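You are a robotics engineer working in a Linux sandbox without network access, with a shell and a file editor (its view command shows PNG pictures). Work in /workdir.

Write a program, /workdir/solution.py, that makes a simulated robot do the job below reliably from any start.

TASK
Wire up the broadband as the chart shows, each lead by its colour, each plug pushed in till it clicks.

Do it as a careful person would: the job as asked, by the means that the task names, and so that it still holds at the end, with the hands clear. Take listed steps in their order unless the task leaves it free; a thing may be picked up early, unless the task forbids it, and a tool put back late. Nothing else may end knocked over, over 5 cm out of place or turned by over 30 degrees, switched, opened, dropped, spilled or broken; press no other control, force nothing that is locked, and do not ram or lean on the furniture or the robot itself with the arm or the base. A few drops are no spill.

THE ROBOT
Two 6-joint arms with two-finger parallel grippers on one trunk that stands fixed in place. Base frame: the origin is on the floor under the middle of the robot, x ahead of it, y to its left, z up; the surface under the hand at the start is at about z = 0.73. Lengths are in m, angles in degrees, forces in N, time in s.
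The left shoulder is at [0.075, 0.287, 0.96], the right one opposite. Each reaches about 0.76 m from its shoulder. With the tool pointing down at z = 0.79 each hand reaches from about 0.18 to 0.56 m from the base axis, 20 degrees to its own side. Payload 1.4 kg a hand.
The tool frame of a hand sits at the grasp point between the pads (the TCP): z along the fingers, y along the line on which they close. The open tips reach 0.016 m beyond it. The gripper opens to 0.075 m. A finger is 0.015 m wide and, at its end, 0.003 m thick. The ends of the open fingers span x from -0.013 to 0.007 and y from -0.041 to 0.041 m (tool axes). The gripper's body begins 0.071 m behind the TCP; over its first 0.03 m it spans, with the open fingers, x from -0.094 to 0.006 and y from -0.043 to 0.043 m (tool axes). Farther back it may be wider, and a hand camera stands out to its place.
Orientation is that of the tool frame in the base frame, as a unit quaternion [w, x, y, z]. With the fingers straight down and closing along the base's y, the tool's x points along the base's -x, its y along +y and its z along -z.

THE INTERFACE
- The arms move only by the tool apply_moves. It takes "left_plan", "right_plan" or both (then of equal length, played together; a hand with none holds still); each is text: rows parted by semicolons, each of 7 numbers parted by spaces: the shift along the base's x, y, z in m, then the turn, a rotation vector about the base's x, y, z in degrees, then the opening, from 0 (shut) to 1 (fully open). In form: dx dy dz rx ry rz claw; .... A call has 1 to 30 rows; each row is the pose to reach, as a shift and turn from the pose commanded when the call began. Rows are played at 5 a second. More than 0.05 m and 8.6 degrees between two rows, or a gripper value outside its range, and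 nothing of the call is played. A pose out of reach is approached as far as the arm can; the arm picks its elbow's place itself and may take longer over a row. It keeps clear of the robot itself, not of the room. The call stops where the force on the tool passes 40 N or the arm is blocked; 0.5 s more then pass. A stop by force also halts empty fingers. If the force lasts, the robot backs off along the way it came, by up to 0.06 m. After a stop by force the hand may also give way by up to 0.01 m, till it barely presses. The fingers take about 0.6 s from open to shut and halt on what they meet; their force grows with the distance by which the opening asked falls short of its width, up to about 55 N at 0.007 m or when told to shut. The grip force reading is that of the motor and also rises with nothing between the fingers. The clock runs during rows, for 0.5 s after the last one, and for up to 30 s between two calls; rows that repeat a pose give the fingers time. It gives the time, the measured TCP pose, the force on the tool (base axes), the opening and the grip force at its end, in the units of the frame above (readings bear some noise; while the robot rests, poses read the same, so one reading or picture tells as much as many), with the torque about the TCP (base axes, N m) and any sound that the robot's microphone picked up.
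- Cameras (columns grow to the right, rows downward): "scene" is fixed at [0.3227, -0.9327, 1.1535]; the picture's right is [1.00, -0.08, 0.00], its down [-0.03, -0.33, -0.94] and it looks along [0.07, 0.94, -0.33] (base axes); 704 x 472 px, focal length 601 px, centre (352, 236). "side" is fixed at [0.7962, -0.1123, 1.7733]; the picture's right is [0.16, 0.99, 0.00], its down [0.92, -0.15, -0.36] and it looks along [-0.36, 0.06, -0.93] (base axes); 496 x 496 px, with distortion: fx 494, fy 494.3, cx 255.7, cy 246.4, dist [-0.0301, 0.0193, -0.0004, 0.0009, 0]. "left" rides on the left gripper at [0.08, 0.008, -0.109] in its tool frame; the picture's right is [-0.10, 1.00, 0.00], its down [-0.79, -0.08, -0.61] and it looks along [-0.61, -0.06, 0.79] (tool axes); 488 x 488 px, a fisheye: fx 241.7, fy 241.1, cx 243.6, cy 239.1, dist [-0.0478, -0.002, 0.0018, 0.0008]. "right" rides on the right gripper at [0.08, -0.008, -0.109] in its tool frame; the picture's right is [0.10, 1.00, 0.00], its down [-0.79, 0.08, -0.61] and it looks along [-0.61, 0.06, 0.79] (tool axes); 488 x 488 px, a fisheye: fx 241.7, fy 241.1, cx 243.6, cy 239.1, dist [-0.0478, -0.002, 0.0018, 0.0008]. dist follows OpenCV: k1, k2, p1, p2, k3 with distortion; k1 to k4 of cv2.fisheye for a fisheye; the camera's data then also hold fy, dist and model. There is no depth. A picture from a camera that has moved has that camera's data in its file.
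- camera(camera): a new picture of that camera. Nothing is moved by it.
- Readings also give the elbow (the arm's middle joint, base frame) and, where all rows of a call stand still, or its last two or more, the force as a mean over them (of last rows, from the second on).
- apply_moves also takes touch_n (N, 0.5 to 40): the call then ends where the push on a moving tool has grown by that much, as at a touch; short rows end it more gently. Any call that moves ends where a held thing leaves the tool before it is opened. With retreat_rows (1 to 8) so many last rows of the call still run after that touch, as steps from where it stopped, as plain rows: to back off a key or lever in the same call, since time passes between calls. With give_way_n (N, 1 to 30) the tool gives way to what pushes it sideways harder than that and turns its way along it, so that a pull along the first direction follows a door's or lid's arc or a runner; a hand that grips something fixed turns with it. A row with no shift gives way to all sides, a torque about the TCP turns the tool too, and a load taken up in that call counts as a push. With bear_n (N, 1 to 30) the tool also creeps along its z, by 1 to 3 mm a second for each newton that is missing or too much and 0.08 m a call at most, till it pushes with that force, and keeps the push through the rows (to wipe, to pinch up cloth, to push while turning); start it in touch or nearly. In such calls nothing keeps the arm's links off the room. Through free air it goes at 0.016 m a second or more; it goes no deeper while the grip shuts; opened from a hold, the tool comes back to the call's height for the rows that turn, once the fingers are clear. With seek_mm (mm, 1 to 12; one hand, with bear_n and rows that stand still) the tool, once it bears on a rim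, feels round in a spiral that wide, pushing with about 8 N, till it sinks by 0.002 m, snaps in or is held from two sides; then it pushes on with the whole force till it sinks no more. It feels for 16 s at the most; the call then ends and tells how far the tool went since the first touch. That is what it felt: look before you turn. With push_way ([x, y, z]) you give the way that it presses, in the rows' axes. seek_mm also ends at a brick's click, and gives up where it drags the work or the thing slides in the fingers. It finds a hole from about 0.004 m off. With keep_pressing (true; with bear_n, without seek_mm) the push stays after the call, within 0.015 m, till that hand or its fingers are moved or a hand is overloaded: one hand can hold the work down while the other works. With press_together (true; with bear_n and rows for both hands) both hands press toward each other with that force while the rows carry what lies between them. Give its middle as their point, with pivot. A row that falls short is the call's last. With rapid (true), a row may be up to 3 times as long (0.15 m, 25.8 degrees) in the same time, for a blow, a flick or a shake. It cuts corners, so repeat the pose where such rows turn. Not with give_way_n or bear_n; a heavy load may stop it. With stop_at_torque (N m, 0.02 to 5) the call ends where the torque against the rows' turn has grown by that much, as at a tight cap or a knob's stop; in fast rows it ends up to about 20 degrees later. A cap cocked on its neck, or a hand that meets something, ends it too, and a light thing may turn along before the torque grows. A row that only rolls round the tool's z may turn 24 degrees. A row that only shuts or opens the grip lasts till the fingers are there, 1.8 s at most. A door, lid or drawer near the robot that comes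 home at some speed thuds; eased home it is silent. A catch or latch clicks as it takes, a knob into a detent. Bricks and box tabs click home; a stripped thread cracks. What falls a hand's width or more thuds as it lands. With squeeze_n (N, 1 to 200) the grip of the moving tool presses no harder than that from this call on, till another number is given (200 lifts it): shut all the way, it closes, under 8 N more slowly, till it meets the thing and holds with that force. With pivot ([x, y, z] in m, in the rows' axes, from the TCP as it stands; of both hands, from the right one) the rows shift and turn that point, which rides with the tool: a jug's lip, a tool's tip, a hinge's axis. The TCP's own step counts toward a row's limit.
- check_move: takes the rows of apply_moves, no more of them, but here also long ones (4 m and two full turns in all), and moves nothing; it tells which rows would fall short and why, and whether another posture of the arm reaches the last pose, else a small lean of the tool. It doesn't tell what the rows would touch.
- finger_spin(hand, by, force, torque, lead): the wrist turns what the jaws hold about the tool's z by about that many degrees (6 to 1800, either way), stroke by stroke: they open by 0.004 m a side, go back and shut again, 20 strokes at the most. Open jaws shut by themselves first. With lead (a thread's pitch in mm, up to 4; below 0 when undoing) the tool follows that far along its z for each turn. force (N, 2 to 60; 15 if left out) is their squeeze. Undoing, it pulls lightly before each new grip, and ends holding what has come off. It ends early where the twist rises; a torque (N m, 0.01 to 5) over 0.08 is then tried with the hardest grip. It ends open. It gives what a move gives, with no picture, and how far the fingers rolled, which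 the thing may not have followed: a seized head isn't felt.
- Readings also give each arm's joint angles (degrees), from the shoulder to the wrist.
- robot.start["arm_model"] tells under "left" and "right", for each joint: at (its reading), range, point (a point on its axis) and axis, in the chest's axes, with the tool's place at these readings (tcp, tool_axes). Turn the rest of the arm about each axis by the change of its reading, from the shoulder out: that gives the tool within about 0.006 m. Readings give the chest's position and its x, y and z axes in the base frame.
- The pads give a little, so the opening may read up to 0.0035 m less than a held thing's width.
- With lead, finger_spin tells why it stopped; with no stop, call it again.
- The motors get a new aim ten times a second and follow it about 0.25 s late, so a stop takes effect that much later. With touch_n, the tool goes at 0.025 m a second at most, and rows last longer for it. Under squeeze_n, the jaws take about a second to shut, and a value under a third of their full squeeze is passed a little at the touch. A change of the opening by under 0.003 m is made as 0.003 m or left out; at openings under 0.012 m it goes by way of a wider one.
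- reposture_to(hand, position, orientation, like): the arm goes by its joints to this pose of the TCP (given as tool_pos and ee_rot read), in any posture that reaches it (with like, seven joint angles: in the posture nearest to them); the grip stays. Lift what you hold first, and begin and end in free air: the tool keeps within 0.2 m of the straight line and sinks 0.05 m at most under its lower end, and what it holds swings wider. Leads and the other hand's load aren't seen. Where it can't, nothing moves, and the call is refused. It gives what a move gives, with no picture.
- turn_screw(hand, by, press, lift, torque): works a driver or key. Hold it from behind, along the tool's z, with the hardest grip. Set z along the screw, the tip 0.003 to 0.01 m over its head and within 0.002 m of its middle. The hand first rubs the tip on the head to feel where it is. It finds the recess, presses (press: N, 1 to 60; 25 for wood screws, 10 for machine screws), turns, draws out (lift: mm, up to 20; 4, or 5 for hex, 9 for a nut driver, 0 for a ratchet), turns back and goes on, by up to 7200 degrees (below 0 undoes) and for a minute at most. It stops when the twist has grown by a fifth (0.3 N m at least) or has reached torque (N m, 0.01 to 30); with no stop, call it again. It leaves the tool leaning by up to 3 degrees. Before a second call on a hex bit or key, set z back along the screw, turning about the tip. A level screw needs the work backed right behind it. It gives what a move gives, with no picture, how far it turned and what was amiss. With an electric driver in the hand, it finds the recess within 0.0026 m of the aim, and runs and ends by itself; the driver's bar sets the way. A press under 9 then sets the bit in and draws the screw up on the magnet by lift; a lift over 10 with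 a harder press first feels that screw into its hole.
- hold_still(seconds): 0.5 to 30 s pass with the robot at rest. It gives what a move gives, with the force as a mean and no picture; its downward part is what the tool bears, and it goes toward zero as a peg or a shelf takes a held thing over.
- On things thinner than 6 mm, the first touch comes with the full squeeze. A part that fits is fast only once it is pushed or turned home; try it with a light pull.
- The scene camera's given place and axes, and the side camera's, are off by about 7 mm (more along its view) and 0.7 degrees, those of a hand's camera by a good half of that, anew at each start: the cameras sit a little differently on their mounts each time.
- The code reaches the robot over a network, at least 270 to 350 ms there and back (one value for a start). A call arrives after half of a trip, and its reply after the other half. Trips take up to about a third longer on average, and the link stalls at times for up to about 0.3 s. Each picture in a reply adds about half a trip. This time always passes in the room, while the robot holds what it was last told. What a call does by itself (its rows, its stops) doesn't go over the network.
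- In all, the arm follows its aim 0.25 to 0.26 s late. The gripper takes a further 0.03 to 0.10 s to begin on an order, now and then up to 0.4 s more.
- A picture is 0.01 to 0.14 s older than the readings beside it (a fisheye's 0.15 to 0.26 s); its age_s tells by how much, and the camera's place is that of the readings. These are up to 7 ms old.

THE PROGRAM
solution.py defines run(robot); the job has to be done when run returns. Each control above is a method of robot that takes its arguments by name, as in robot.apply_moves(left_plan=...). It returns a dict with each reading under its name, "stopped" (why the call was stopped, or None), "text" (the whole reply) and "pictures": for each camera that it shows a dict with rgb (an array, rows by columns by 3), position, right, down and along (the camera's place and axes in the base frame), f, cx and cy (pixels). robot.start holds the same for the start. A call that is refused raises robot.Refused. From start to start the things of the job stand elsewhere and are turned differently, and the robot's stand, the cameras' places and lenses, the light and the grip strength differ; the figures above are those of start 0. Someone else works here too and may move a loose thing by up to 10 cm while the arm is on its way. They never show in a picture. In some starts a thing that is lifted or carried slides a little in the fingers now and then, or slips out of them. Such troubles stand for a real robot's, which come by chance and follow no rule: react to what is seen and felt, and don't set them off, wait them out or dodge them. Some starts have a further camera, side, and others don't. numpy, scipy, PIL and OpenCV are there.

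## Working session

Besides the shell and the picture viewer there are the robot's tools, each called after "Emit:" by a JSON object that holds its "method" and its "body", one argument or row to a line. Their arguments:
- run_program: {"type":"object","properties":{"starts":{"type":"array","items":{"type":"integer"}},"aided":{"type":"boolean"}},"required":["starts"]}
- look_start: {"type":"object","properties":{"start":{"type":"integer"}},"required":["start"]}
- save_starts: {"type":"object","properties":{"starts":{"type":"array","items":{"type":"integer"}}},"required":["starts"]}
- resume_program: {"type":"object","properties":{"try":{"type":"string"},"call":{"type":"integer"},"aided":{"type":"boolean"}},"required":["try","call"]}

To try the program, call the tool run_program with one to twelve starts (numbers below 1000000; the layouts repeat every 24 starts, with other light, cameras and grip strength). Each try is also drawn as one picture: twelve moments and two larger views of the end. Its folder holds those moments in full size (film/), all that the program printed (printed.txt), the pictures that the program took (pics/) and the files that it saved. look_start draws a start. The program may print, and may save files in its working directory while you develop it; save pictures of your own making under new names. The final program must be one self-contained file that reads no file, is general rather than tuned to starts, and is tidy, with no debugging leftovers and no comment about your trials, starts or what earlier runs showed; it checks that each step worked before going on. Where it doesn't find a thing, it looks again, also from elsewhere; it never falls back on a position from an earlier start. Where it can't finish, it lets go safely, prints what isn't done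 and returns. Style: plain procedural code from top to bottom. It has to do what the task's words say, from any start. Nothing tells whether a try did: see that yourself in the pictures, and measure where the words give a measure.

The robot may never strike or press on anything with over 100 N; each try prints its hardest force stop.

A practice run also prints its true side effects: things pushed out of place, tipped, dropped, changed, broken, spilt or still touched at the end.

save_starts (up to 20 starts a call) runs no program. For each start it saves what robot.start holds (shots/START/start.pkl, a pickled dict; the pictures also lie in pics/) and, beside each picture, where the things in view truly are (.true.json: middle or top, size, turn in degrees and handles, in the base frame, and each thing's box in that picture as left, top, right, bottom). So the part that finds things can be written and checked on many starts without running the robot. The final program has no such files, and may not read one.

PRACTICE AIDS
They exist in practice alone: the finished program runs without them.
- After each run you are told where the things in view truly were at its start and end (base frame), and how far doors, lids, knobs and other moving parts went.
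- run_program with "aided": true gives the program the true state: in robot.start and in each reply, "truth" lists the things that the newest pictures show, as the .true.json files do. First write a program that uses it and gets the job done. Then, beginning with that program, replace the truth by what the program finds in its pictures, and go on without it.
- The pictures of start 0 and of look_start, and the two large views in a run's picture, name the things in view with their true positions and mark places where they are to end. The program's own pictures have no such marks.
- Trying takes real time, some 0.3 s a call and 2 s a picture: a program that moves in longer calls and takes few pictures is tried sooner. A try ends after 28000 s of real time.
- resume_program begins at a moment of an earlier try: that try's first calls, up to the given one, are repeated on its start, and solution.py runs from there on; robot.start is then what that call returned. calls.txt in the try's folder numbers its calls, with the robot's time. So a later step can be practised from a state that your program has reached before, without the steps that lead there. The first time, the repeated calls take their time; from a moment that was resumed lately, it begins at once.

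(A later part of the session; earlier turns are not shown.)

```bash
cd /workdir && cat src/20_hand.py src/30_board.py src/40_arm.py
```

```text
# ---------------------------------------------------------------- the hand in its own camera

def finger_outline(hand, width, side):
    """One finger's outer and inner outline, as its hand's camera sees them, in the tool frame."""
    thickness, gap = FINGER_THICKNESS[side == SIDE[hand]], FINGER_GAP[side == SIDE[hand]]
    outer = np.array([[7.1, side * (width / 2 + t), z] for t, z in zip(thickness, FINGER_HEIGHTS)])
    inner = np.array([[x, side * (width / 2 + gap), z] for x, z in FINGER_FRONT])
    return outer, inner


def hand_edges(hand, width, mount):
    """Points and tangents on the outlines of the fingers and the wrist, the dark side to the tangent's right."""
    points, tangents = [], []
    for side in (1, -1):
        outer, inner = finger_outline(hand, width, side)
        for line, sense in [(outer, side)] + [(inner, -side)] * (width > 40):
            for a, b in zip(line[:-1], line[1:]):
                points += [a + part * (b - a) for part in (0.15, 0.38, 0.62, 0.85)]
                tangents += [unit(b - a) * sense] * 4
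        points.append([7.0, side * (width / 2 + 0.8), FINGER_TIP])
        tangents.append([0, 1, 0])
        offset = mount[:2, 3] - [WRIST_X, 0.24 * SIDE[hand]]
        angle = np.arctan2(offset[1], offset[0]) + side * np.arccos(WRIST_RADIUS / np.linalg.norm(offset))
        for z in np.linspace(-100, -122, 6):
            points.append([*(mount[:2, 3] - offset + WRIST_RADIUS * np.array([np.cos(angle), np.sin(angle)])), z])
            tangents.append([0, 0, -side])
    return np.array(points, float), np.array(tangents, float)


def fit_mount(hand, nominal, shots):
    """The camera's true pose in the tool frame from (picture, opening) pairs, and the share of edges that fit."""
    best = (nominal, 0.0)
    smooth = [blurred(picture['grey'], 0.7) for picture, _ in shots]
    for guess in [(0, 0, 0), (5, 0, 5), (-5, 0, -5), (5, 0, -5), (-5, 0, 5)]:
        step = np.array([*guess, 0, 0, 0], float)
        for reach in (14, 10, 6, 4, 2, 2):
            mount, found = nudged(nominal, step), []
            for (picture, width), image in zip(shots, smooth):
                points, tangents = hand_edges(hand, width, mount)
                pixels, normals, strength = find_edges(picture, mount, points, tangents, reach, image, True)
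                keep = strength > 0.8
                found.append((points[keep], pixels[keep], normals[keep]))
            points, pixels, normals = (np.concatenate(part) for part in zip(*found))

            def misfit(values):
                return ((project(shots[0][0], nudged(nominal, values), points) - pixels) * normals).sum(1) / 0.5

            step, _ = solve(misfit, step, [4, 4, 4, 0.3, 0.3, 0.3], 0.4 * reach, 4)
        share = np.sum(np.abs(misfit(step)) < 1) / sum(len(hand_edges(hand, w, mount)[0]) for _, w in shots)
        if share > best[1]:
            best = (nudged(nominal, step), share)
    return best


def hand_mask(picture, hand, mount, width):
    """Where the hand's own fingers and body hide the room."""
    mask = np.zeros(picture['grey'].shape, np.uint8)
    shapes = [HAND_BODY, HAND_WRIST]
    for side in (1, -1):
        outer, inner = finger_outline(hand, width, side)
        tip = [[x, side * (width / 2 + y), FINGER_TIP] for x in (7, -8) for y in (0, 2.5)]
        sections = [tip] + [[[x, y, z] for x in (a[0], -13 + 0.65 * (z - 10)) for y in (a[1], inner[0, 1])]
                            for a in [*outer, outer[-1] - [0, 0, 12]] for z in [a[2]]]
        shapes += [a + b for a, b in zip(sections[:-1], sections[1:])]
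    for shape in shapes:
        corners = np.round(project(picture, mount, shape) * 16).astype(np.int32)
        cv2.fillConvexPoly(mask, cv2.convexHull(corners), 1, shift=4)
    return mask > 0


# ---------------------------------------------------------------- the board in a hand camera

def drawn_mark(half_size, draw):
    """A mark drawn finely and reduced to the matching grid; draw gets a canvas and a map from mm to its pixels."""
    columns, rows = (2 * int(np.ceil(h / GRID)) + 1 for h in half_size)
    canvas = np.zeros((rows * 8, columns * 8), np.uint8)
    middle = np.array([columns, rows]) * 4 - 0.5
    draw(canvas, lambda mm: np.round((middle + np.array(mm) * [1, -1] * 8 / GRID) * 16).astype(np.int32))
    return cv2.resize(canvas.astype(np.float32) / 255, (columns, rows), interpolation=cv2.INTER_AREA)


def word_mark(text, size):
    length = sum(LETTERS[letter][0] for letter in text)

    def draw(canvas, to_pixels):
        left = -length / 2
        for letter in text:
            for stroke in LETTERS[letter][1:]:
                points = (np.array(stroke.split(), float).reshape(-1, 2) + [left, -34.5]) * size / 100
                cv2.polylines(canvas, [to_pixels(points)], False, 255, int(0.13 * size * 8 / GRID), shift=4)
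            left += LETTERS[letter][0]

    return drawn_mark((length * size / 200 + 1, 0.345 * size + 2), draw)


def hole_mark(kind, outlined):
    half = np.array(HOLES[kind]) / 2
    angles = np.radians(np.arange(0, 360, 15))
    shape = np.c_[np.cos(angles), np.sin(angles)] if kind == 'barrel' else np.array([[1, 1], [-1, 1], [-1, -1], [1, -1]])

    def draw(canvas, to_pixels):
        if outlined:
            cv2.fillPoly(canvas, [to_pixels(shape * (half + 1))], 255, shift=4)
        cv2.fillPoly(canvas, [to_pixels(shape * half)], 0 if outlined else 255, shift=4)

    return drawn_mark(half + 3.5, draw)


def board_marks():
    """The words and sockets on the devices: middle, the way down their rows, and how they look."""
    marks = []
    for device, face, text, y, place, size in PRINT:
        box, ink = BOXES[device], 1 if device in DARK_DEVICES else -1
        middle, down = ([box[0], y, place], [0, 0, -1]) if face == 'front' else ([place, y, box[5]], [-1, 0, 0])
        marks.append((np.array(middle, float), np.array(down, float), ink * word_mark(text, size)))
    for (device, _), (kind, y, z) in SOCKETS.items():
        outlined = device in ('TELEPHONE', 'ROUTER')
        look = hole_mark(kind, outlined) * (1 if outlined else -1)
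        marks.append((np.array([BOXES[device][0], y, z], float), np.array([0, 0, -1.0]), look))
    return marks


def first_hit(origin, directions):
    """For rays from the origin: how far (in their lengths) the nearest box is, its index and the axis of the face."""
    corners = np.array(list(BOXES.values()), float)[:, :6].reshape(-1, 3, 2)
    spans = (corners[None] - origin[:, None]) / (directions[:, None, :, None] + 1e-12)
    enter, leave = spans.min(3), spans.max(3).min(2)
    distance = np.where((enter.max(2) < leave) & (leave > 0), enter.max(2), np.inf)
    box, index = distance.argmin(1), np.arange(len(directions))
    return distance[index, box], box, enter[index, box].argmax(1)


def board_outline(eye):
    """Points and tangents on those edges of the boxes that stand out against what lies behind them."""
    points, tangents = [], []
    for name, box in BOXES.items():
        radius = box[6]
        core = np.reshape(box[:6], (3, 2)) + [radius, -radius]
        for axis, ends in itertools.product(range(3), itertools.product((0, 1), repeat=2)):
            others = [a for a in range(3) if a != axis]
            corner, outward = np.zeros(3), np.zeros(3)
            corner[others], outward[others] = core[others, ends], np.array(ends) * 2 - 1
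            facing = ((eye - corner) * outward)[others] > radius
            if facing[0] == facing[1] or core[axis, 1] - core[axis, 0] < 20:
                continue
            normal = unit(np.cross(corner - eye, np.eye(3)[axis]))
            corner += radius * normal * np.sign(normal @ outward)
            for place in np.arange(core[axis, 0] + 4, core[axis, 1] - 3, 14 if name == 'board' else 8):
                points.append(corner + place * np.eye(3)[axis])
                tangents.append(np.eye(3)[axis])
    points, tangents = np.array(points), np.array(tangents)
    seen = first_hit(eye, points - eye)[0] > 1 - 6 / np.linalg.norm(points - eye, axis=1)
    return points[seen], tangents[seen]


def match_marks(picture, camera, marks, clear, reach):
    """Finds the marks within reach pixels of where the camera pose puts them: index, pixel and likeness."""
    found, across = [], np.array([0, -1.0, 0])
    eye = camera[:3, 3]
    for index, (middle, down, look) in enumerate(marks):
        centre, right, below = project(picture, camera, [middle, middle + across, middle + down])
        scale = np.linalg.norm([right - centre, below - centre], axis=1)
        if scale.min() < 0.3 or np.cross(across, down) @ (middle - eye) < 0 or np.abs(centre - 244).max() > 250:
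            continue
        margin = np.minimum(np.ceil(reach / scale / GRID).astype(int) + 1, 50)
        u, v = ((np.arange(n + 2 * m) - (n - 1) / 2 - m) * GRID for n, m in zip(look.shape[::-1], margin))
        points = middle + u[None, :, None] * across + v[:, None, None] * down
        pixels = project(picture, camera, points)
        inner = np.s_[margin[1]:-margin[1], margin[0]:-margin[0]]
        mask = (sample(clear, pixels[inner]) > 0.99).astype(np.float32)
        sigma = 0.9 / scale / GRID
        template = cv2.GaussianBlur(look, (0, 0), sigmaX=sigma[0], sigmaY=sigma[1], borderType=cv2.BORDER_CONSTANT)
        share = (np.abs(template) * mask).sum() / np.abs(template).sum()
        if share < 0.5 or first_hit(eye, (middle - eye)[None])[0][0] < 0.98:
            continue
        patch = sample(picture['grey'], pixels, cv2.INTER_CUBIC)
        score = np.nan_to_num(cv2.matchTemplate(patch, template, cv2.TM_CCOEFF_NORMED, mask=mask), posinf=0, neginf=0)
        row, column = np.unravel_index(score.argmax(), score.shape)
        if 0 < row < score.shape[0] - 1 and 0 < column < score.shape[1] - 1 and score[row, column] > 0.55:
            shift_u = column - margin[0] + peak_offset(*score[row, column - 1:column + 2])
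            shift_v = row - margin[1] + peak_offset(*score[row - 1:row + 2, column])
            pixel = project(picture, camera, middle + GRID * (shift_u * across + shift_v * down))
            found.append((index, pixel, min(score[row, column], 1.0) * share ** 0.25))
    return found


def track_board(picture, prior, marks, hidden, reaches, spread):
    """Refines the camera's pose in the board's frame; gives it, the marks that agree with it and its covariance."""
    step, pivot = np.zeros(6), carry(prior, [0, 0, 100])
    smooth = blurred(picture['colour'], 0.7)
    for reach in reaches:
        camera = nudged(prior, step, pivot)
        size = 2 * min(reach, 4) + 1
        clear = cv2.erode((picture['inside'] & ~hidden).astype(np.float32), np.ones((size, size)))
        found = match_marks(picture, camera, marks, clear, reach)
        middles = np.array([marks[index][0] for index, _, _ in found]).reshape(-1, 3)
        centres = np.array([pixel for _, pixel, _ in found]).reshape(-1, 2)
        trust = np.array([1 / (0.15 + 1.5 * (1 - likeness)) for _, _, likeness in found])[:, None]
        points, tangents = board_outline(camera[:3, 3])
        seen = sample(clear, project(picture, camera, points)[None])[0] > 0.99
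        if not seen.any():
            return prior, 0, np.diag(np.square(spread))
        pixels, normals, strength = find_edges(picture, camera, points[seen], tangents[seen], reach, smooth, False)
        keep = strength > 0.7
        points, pixels, normals = points[seen][keep], pixels[keep], normals[keep]

        def misfit(values):
            moved = nudged(prior, values, pivot)
            edges = ((project(picture, moved, points) - pixels) * normals).sum(1) / 1.2
            return np.r_[((project(picture, moved, middles) - centres) * trust).ravel(), edges]

        for softness in (reach, 1):
            step, covariance = solve(misfit, step, spread, np.r_[np.full(centres.size, 1.5), np.full(len(points), 0.5)] * softness, 4)
    camera = nudged(prior, step, pivot)
    agreeing = np.linalg.norm(project(picture, camera, middles) - centres, axis=1) < 1.2
    return camera, int(agreeing.sum()), covariance


def search_board(picture, camera, hidden, seed):
    """The camera's rough pose in the board's frame, from its pose in the robot's, by the board's pattern of colours."""
    random = np.random.default_rng(seed)
    eye = np.array([-300, camera[1, 3], 250])
    aims = random.uniform([-50, -440, 0], [150, 440, 70], (1200, 3)) * np.where(np.arange(1200) % 2, 1, [[0.3], [1], [0.4]]).T
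    directions = aims - eye
    distance, box, axis = first_hit(eye, directions)
    on_table = np.isinf(distance)
    points = eye + directions * np.where(on_table, -eye[2] / directions[:, 2], distance)[:, None]
    light = np.where(on_table, 0, np.array([0.3, -1, -1, 0.5, -0.1, 0.5])[box] - 0.3 * (axis != 2))
    red = np.where(on_table, -0.1, np.array([0.25, 0.05, 0.05, 0.07, 0.03, 0.07])[box])
    keep = np.flatnonzero(points[:, 0] < 190)[:700]
    points, expected = points[keep].astype(np.float32), np.c_[light, red][keep].astype(np.float32)
    image = np.dstack([blurred(picture['tint'][..., :2].copy(), 1.5), picture['inside'] & ~hidden]).astype(np.float32)
    start = pose(-np.array(BOARD_NEAR, float)) @ camera
    mean, spread = np.zeros(6), np.diag([45.0, 110, 10, 4, 4, 6]) ** 2
    for count in (4000, 2000, 1000, 600, 600, 600, 600, 600, 600, 600):
        steps = random.multivariate_normal(mean, spread, count)
        axes = (Rotation.from_rotvec(steps[:, 3:], degrees=True).as_matrix() @ start[:3, :3]).astype(np.float32)
        seen = sample(image, lens(picture, (points - (start[:3, 3] + steps[:, None, :3]).astype(np.float32)) @ axes))
        weight = seen[..., 2:] / (seen[..., 2:].sum(1, keepdims=True) + 1e-6)
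        a, b = (v - (v * weight).sum(1, keepdims=True) for v in (seen[..., :2], expected[None]))
        likeness = (a * b * weight).sum(1) / np.sqrt((a * a * weight).sum(1) * (b * b * weight).sum(1) + 1e-12)
        best = steps[np.argsort(-likeness.sum(1) * np.minimum(seen[..., 2].mean(1) / 0.35, 1))[:40]]
        mean, spread = best[:20].mean(0), 1.3 * np.cov(best.T)
    return nudged(start, mean)



# ---------------------------------------------------------------- the arms' geometry

def difference(a, b):
    """The shift and turn that take pose b to pose a."""
    return np.r_[a[:3, 3] - b[:3, 3], turn_of(a @ inverse(b))]


def arm_model(start, hand):
    """The arm's six joints and its tool in the base frame, at the start's readings."""
    model = start['arm_model'][hand]
    chest = pose(np.array(start['chest position']) * 1000)
    chest[:3, :3] = np.transpose(start['chest axes'])
    tool = pose(np.array(model['tcp']) * 1000, Rotation.from_matrix(np.transpose(model['tool_axes'])).as_rotvec(degrees=True))
    return {'at': np.array(model['at'])[JOINTS], 'range': np.array(model['range'])[JOINTS], 'tool': chest @ tool,
            'axes': unit(np.array(model['axis'])[JOINTS] @ chest[:3, :3].T),
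            'points': carry(chest, np.array(model['point'])[JOINTS] * 1000)}


def arm_pose(model, angles):
    """The tool's pose at these joint angles, and how a degree of each joint shifts and turns it."""
    frame, axes, points = np.eye(4), [], []
    for axis, point, change in zip(model['axes'], model['points'], angles - model['at']):
        axes.append(frame[:3, :3] @ axis)
        points.append(carry(frame, point))
        frame = frame @ pose(point, axis * change) @ pose(-point)
    tool = frame @ model['tool']
    return tool, np.c_[np.radians(np.cross(axes, tool[:3, 3] - np.array(points))), axes].T


def arm_angles(model, tool, offsets=0):
    """Joint angles for a pose of the tool, and how many degrees they keep from the limits (below zero: out of reach)."""
    angles = model['at'].copy()
    low, high = model['range'].T
    for _ in range(40):
        reached, slopes = arm_pose(model, angles + offsets)
        error = difference(tool, reached)
        if np.abs(error).max() < 0.01:
            return angles, min((angles - low).min(), (high - angles).min(), angles[2] - BENT_ELBOW)
        step = np.linalg.solve(slopes.T @ slopes + 0.002 * np.eye(6), slopes.T @ error)
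        angles = np.clip(angles + step * min(1, 20 / np.abs(step).max()), low - 15, high + 15)
    return angles, -15


def tilted(pitch, yaw=0):
    """The tool with its fingers pointing down and, by the pitch, ahead; they close across the heading."""
    return pose(turn=(0, 0, yaw)) @ pose(turn=(0, 180 - pitch, 0))
```

```bash
cd /workdir && cat src/50_plugs.py src/55_held.py
```

```text
# ---------------------------------------------------------------- plugs on the table

def lead_likeness(change):
    """By colour, how much pixels look like that lead (1) and not like the table (0), from their change of tint."""
    light, red, yellow = np.moveaxis(change, -1, 0)
    raw = {'red': (red - 0.5 * np.maximum(yellow, 0)) / 0.9, 'yellow': yellow, 'blue': -(red + 1.2 * yellow) / 1.1}
    coloured = np.clip(4 * np.max(list(raw.values()), 0) - 0.9, 0, 1)
    raw['white'] = (light + 1.5 * np.clip(red - yellow, -0.1, 0.2)) / 0.62 * (1 - coloured)
    raw['black'] = (-light + 1.5 * np.clip(red - yellow, -0.1, 0.15) - 0.1) / 0.95 * (1 - coloured)
    return {colour: np.clip(2 * value - 0.5, 0, 1).astype(np.float32) for colour, value in raw.items()}


def in_view(view, pixels):
    return sample((view['picture']['inside'] & ~view['hidden']).astype(np.float32), pixels) > 0.99


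def table_map(view, middle, half, cell):
    """The table about a point as seen from above: where it is in view, and where it looks like each lead."""
    xs, ys = (m + np.arange(-h, h + 0.01, cell) for m, h in zip(middle[:2], half))
    points = np.stack(np.broadcast_arrays(xs[:, None], ys[None], PLUG_LEVEL), -1)
    pixels = project(view['picture'], view['camera'], points)
    seen = in_view(view, pixels) & ((points[..., 0] < BOXES['board'][0] - 1) | (np.abs(points[..., 1]) > BOXES['board'][3] + 15))
    tint = sample(view['picture']['tint'], pixels)
    usual = np.median(tint[seen], 0) if seen.any() else np.zeros(3)
    tint[~seen] = usual
    coded = np.clip((tint - usual) * 100 + 128.5, 0, 255).astype(np.uint8)
    table = (cv2.medianBlur(coded, 2 * int(35 / cell) + 1) - 128.0) / 100 + usual
    return {'corner': points[0, 0, :2], 'cell': cell, 'seen': seen, 'eye': view['camera'][:3, 3], **lead_likeness(tint - table)}


def ring(x, radius):
    angles = np.radians(np.arange(0, 360, 30))
    return np.c_[np.full(12, x), radius * np.cos(angles), radius * np.sin(angles)]


def block(x, width, height, chamfer=0):
    return np.array([[x, a * (width / 2 - p), b * (height / 2 - q)]
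                     for a in (-1, 1) for b in (-1, 1) for p, q in ((0, chamfer), (chamfer, 0))])


def plug_parts(kind):
    """A plug's convex parts, by their corners."""
    width, height, length, *nose = PLUGS[kind]
    return {'nose': np.r_[ring(0, nose[0] / 2), ring(length, nose[0] / 2)] if kind == 'barrel' else np.r_[block(0, *nose), block(length, *nose)],
            'body': np.r_[block(-0.3, width, height, 0.6), block(0.3 - BODY, width, height, 0.6)],
            'boot': np.r_[ring(-BODY, 4.3), ring(-BODY - BOOT, 2.9)],
            'cord': np.r_[ring(-BODY - BOOT, 2.2), ring(-BODY - BOOT - 12, 2.2)]}


def lying(kind, x, y, heading):
    """The pose of a plug that lies flat with its body's middle at x, y."""
    return pose((x, y, PLUGS[kind][1] / 2), (0, 0, heading)) @ pose((BODY / 2, 0, 0))


def middle_of(plug):
    return carry(plug, [-BODY / 2, 0, 0])


def boot_of(plug):
    return carry(plug, [-BODY - BOOT, 0, 0])[:2]


def heading_of(frame):
    return np.degrees(np.arctan2(frame[1, 0], frame[0, 0]))


def plug_pattern(table, colour, kind, place, heading):
    """How a lying plug shows on the map, centred on its body: positive on the plug, negative just round it."""
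    cell, eye = table['cell'], table['eye']
    half, parts, shapes = int(48 / cell), plug_parts(kind), {}
    parts['top'] = parts['body'][parts['body'][:, 2] > 0]
    parts['ahead'] = np.r_[ring(PLUGS[kind][2] + 5, 4), ring(PLUGS[kind][2] + 16, 4)]
    for name, corners in parts.items():
        points = carry(lying(kind, *place, heading), corners) - eye
        flat = eye[:2] + points[:, :2] * (PLUG_LEVEL - eye[2]) / np.minimum(points[:, 2:], -1)
        canvas = np.zeros((6 * half + 3, 6 * half + 3), np.uint8)
        hull = cv2.convexHull(np.round((((flat - place) / cell + half) * 3 + 1)[:, ::-1] * 16).astype(np.int32))
        shapes[name] = cv2.fillConvexPoly(canvas, hull, 1, shift=4)
    white = colour == 'white'
    pattern = -1.0 * (cv2.distanceTransform(1 - (shapes['body'] | shapes['boot']), cv2.DIST_L2, 3) < 3 * 3.5 / cell)
    pattern[shapes['ahead'] > 0] = -0.5
    pattern[cv2.dilate(shapes['nose'] * white | shapes['cord'], np.ones((3, 3)), iterations=int(3 / cell)) > 0] = 0
    for name, weight in (('cord', 0.5), ('body', 0.1 if white else 0.7), ('boot', 1), ('top', 1)):
        pattern[shapes[name] > 0] = weight
    return cv2.resize(pattern.astype(np.float32), (2 * half + 1,) * 2, interpolation=cv2.INTER_AREA)


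def other_leads(table, colour):
    return np.max([table[other] for other in CHART if other != colour], 0) > 0.5


def match_plug(table, colour, kind, place, headings, reach):
    """The best fit of a lying plug within reach of a place: its score (1 at best) and its pose."""
    cell, best = table['cell'], (-1, None)
    evidence = (2 * table[colour] - 1) * (table['seen'] & ~other_leads(table, colour))
    size = 2 * (int(48 / cell) + int(reach / cell) + 1) + 1
    centre = np.round((np.array(place) - table['corner']) / cell)
    window = cv2.warpAffine(evidence, np.c_[np.eye(2), size // 2 - centre[::-1]], (size, size))
    for heading in headings:
        pattern = plug_pattern(table, colour, kind, np.array(place), heading)
        score = cv2.matchTemplate(window, pattern, cv2.TM_CCORR) / np.abs(pattern).sum()
        row, column = np.array(np.unravel_index(score[1:-1, 1:-1].argmax(), score[1:-1, 1:-1].shape)) + 1
        if score[row, column] > best[0]:
            shift = np.array([row + peak_offset(*score[row - 1:row + 2, column]),
                              column + peak_offset(*score[row, column - 1:column + 2])]) - len(score) // 2
            best = (score[row, column], lying(kind, *(table['corner'] + (centre + shift) * cell), heading))
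    return best


def refit_plug(table, colour, kind, plug, reach):
    """Fits a plug anew near where it was thought to lie."""
    for turns in (np.arange(-16, 17, 4), np.arange(-3, 4, 1)):
        score, plug = match_plug(table, colour, kind, middle_of(plug)[:2], heading_of(plug) + turns, reach)
        reach = 2
    return score, plug


def find_plugs(table, colour, kinds):
    """The plugs of one colour that lie on the map, the likeliest first: score, kind and pose."""
    own = (table[colour] > 0.5) & table['seen']
    own |= (cv2.morphologyEx(own.astype(np.uint8), cv2.MORPH_CLOSE, disc(4.5 / table['cell'])) > 0) & (
        cv2.dilate(other_leads(table, colour).astype(np.uint8), disc(2 / table['cell'])) > 0)
    depth, found = blurred(cv2.distanceTransform(own.astype(np.uint8), cv2.DIST_L2, 5) * table['cell'], 2 / table['cell']), []
    for _ in range(5):
        row, column = np.unravel_index(depth.argmax(), depth.shape)
        if depth[row, column] < 3.3:
            break
        cv2.circle(depth, (int(column), int(row)), int(19 / table['cell']), 0, -1)
        _, rough = match_plug(table, colour, kinds[0], table['corner'] + np.array([row, column]) * table['cell'], range(0, 360, 15), 9)
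        ends = [refit_plug(table, colour, kinds[0], way, 6) for way in (rough, nudged(rough, np.array([0, 0, 0, 0, 0, 180]), middle_of(rough)))]
        rough = max(ends, key=lambda fit: fit[0])[1]
        fits = [(*refit_plug(table, colour, kind, rough, 4), kind) for kind in kinds]
        score, plug, kind = max(fits, key=lambda fit: fit[0])
        if all(np.linalg.norm(middle_of(plug) - middle_of(other[2])) > 10 for other in found):
            found.append((score, kind, plug, [fit[0] for fit in fits]))
    return sorted(found, key=lambda fit: -fit[0])


def map_values(table, layer, points):
    """A layer of the map at a two-dimensional array of places."""
    return sample(layer.astype(np.float32), ((points[..., :2] - table['corner']) / table['cell'])[..., ::-1])


def cord_behind(table, colour, plug):
    """The first stretch of a lying plug's cord: places 5 mm apart, and at each the heading toward the plug."""
    bends = np.array(list(itertools.product(np.arange(-12, 12.1, 1.5), repeat=3))).repeat(6, 1)
    headings = heading_of(plug) + np.cumsum(bends, 1)
    places = boot_of(plug) - 5 * np.cumsum(np.stack([np.cos(np.radians(headings)), np.sin(np.radians(headings))], -1), 1)
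    best = np.argmax(map_values(table, blurred(table[colour], 1.5 / table['cell']), places).sum(1) - np.abs(bends).mean(1) / 6)
    return places[best], headings[best]


def clearance(table, colours, colour, plug):
    """For each cell of the map, how far it is from the leads of these colours, but for the plug and its own cord."""
    cell, own = table['cell'], np.zeros(table['seen'].shape, np.uint8)
    for line, width in ((carry(plug, [[2, 0, 0], [-BODY, 0, 0]])[:, :2], 26), (np.r_[[middle_of(plug)[:2]], cord_behind(table, colour, plug)[0]], 18)):
        cv2.polylines(own, [np.round((line - table['corner']) / cell)[:, ::-1].astype(np.int32)], False, 1, int(width / cell))
    taken = np.zeros(own.shape, bool)
    for other in colours:
        shown = ((table[other] > 0.5) & table['seen'] & ((own == 0) | (other != colour))).astype(np.uint8)
        _, labels, boxes, _ = cv2.connectedComponentsWithStats(cv2.morphologyEx(shown, cv2.MORPH_OPEN, disc(1 / cell)))
        taken |= (labels > 0) & (np.hypot(boxes[:, 2], boxes[:, 3]) * cell > 24)[labels]
    return cv2.distanceTransform(1 - taken.astype(np.uint8), cv2.DIST_L2, 5).clip(0, 40 / cell) * cell


def room_about(table, layer, plug, rear, front, width):
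    """The least clearance in a rectangle that is given in a plug's frame."""
    points = np.stack(np.broadcast_arrays(np.linspace(rear, front, 14)[:, None], np.linspace(-width, width, 14) / 2, 0), -1)
    return map_values(table, layer, carry(plug, points)).min()


# ---------------------------------------------------------------- a plug seen from behind

def ground_likeness(view, tint):
    """How much tints look like the table or the board in this view, in light or shade."""
    points = np.stack(np.broadcast_arrays(np.linspace(-150, -15, 15)[:, None], view['camera'][1, 3] + np.linspace(-120, 120, 15), 0), -1)
    pixels = project(view['picture'], view['camera'], points)
    table = np.median(sample(view['picture']['tint'], pixels)[in_view(view, pixels)], 0)
    change = (tint - table)[..., 1:]
    nearest = np.clip(change @ WOOD_TINT / (WOOD_TINT @ WOOD_TINT), 0, 1.3)[..., None] * WOOD_TINT
    return np.exp(-np.square((change - nearest) / (0.08, 0.11)).sum(-1))


def cross_edges(view, kind, plug):
    """Seen from behind, a plug's cross edges lie at angles about its y axis through the camera. Gives the camera's
    place in the plug's frame, angles, and at each how plain an edge is and how much ground shows, both for a strip
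    over the middle and for one beside the boot."""
    width, height = PLUGS[kind][:2]
    camera = inverse(plug) @ view['camera']
    eye = camera[:3, 3]
    corners = np.array([[-BODY, height / 2], [0, height / 2 + 1]]) - eye[::2]
    rear, front = np.arctan2(corners[:, 1], corners[:, 0])
    angles = np.arange(rear - 0.3, front + 0.2, 0.0008)
    reach = np.interp(angles, [rear, max(front, rear + 0.01)], np.linalg.norm(corners, axis=1))
    plainness, ground = [], []
    for across in (np.linspace(-1, 1, 9) * (width / 2 - 2.5), np.outer([-1, 1], np.linspace(3.9, width / 2 - 1.2, 4)).ravel()):
        pixels = project(view['picture'], camera, np.stack(np.broadcast_arrays(
            (eye[0] + reach * np.cos(angles))[:, None], across, (eye[2] + reach * np.sin(angles))[:, None]), -1))
        strip = np.sqrt(np.abs(sample(view['picture']['colour'], pixels, cv2.INTER_CUBIC)) + 5)
        steps = np.gradient(gaussian_filter1d(strip, 4, axis=0), axis=0) * 10
        step = (np.median(steps, 1) + steps.mean(1)) / 2
        plainness.append(np.log1p(np.sqrt(step.mean(1) ** 2 + 4 * step.var(1)) / 0.15))
        ground.append(ground_likeness(view, sample(view['picture']['tint'], pixels).mean(1)))
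    return eye, angles, plainness, ground


def fit_from_behind(view, kind, plug, steps, trust):
    """The likeliest of the given steps (ahead, up, nose down) of a plug about its middle, and how well it fits.
    The trust says how strongly small steps are preferred."""
    width, height, length, _, nose_height = PLUGS[kind]
    eye, angles, (middle, sides), (middle_ground, sides_ground) = cross_edges(view, kind, plug)
    ahead, up, turn = steps.T[..., None] * [[[1]], [[1]], [[np.pi / 180]]]

    def angle_of(x, z):
        x = np.array(x, float) + BODY / 2
        return np.arctan2(up - x * np.sin(turn) + z * np.cos(turn) - eye[2], ahead - BODY / 2 + x * np.cos(turn) + z * np.sin(turn) - eye[0])

    def between(low, high, values):
        return np.interp(np.linspace(low, high, 12), angles, values)

    top = height / 2 - ROUNDING
    nose, front, rear, bottom = angle_of([length, -ROUNDING, ROUNDING - BODY, ROUNDING - BODY], np.array([nose_height / 2, top, top, -top])).T
    shown, highest = np.clip((front - rear) / 0.02, 0, 1), np.maximum(front, rear)
    score = (np.interp(highest, angles, middle) + np.interp(bottom, angles, sides) + shown * (np.interp(rear, angles, middle) - 0.7)
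             + 0.5 * np.clip((nose - highest) / 0.012, 0, 1) * (np.interp(nose, angles, middle) - 1.2))
    for low, high, plainness, weight in ((rear, front, middle, np.clip((front - rear) / 0.02 - 1, 0, 1)), (bottom, rear, sides, 0.6)):
        inside = between(low + 0.014, high - 0.014, plainness)
        score -= weight * (inside.max(0) + inside.mean(0) - 1) / 2
    score += GW[0] * (between(highest, highest + 0.03, middle_ground) - GW[1] * between(highest - 0.04, highest, middle_ground)).mean(0)
    score += GW[2] * (between(bottom - 0.03, bottom, sides_ground) - between(bottom, bottom + 0.03, sides_ground)).mean(0)
    best = np.argmax(score - trust * (np.log1p(np.square(steps / (2, 1, 2)).sum(1)) + np.square(steps[:, 0] / 4)))
    return plug @ nudged(np.eye(4), np.array([steps[best, 0], 0, steps[best, 1], 0, steps[best, 2], 0]), np.array([-BODY / 2, 0, 0])), score[best]


GW = [1.5, 2, 1, 0.6, 0.15]


def fit_held(view, kind, plug, trust):
    """Where a plug sits between the fingers, from where it was thought to sit, and how well that fits."""
    grid = np.stack(np.meshgrid(np.arange(-4, 4.1, 1), np.arange(-6, 6.1, 0.2), np.arange(-30, 30.1, 1)), -1)
    return fit_from_behind(view, kind, plug, grid.reshape(-1, 3), trust)
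```

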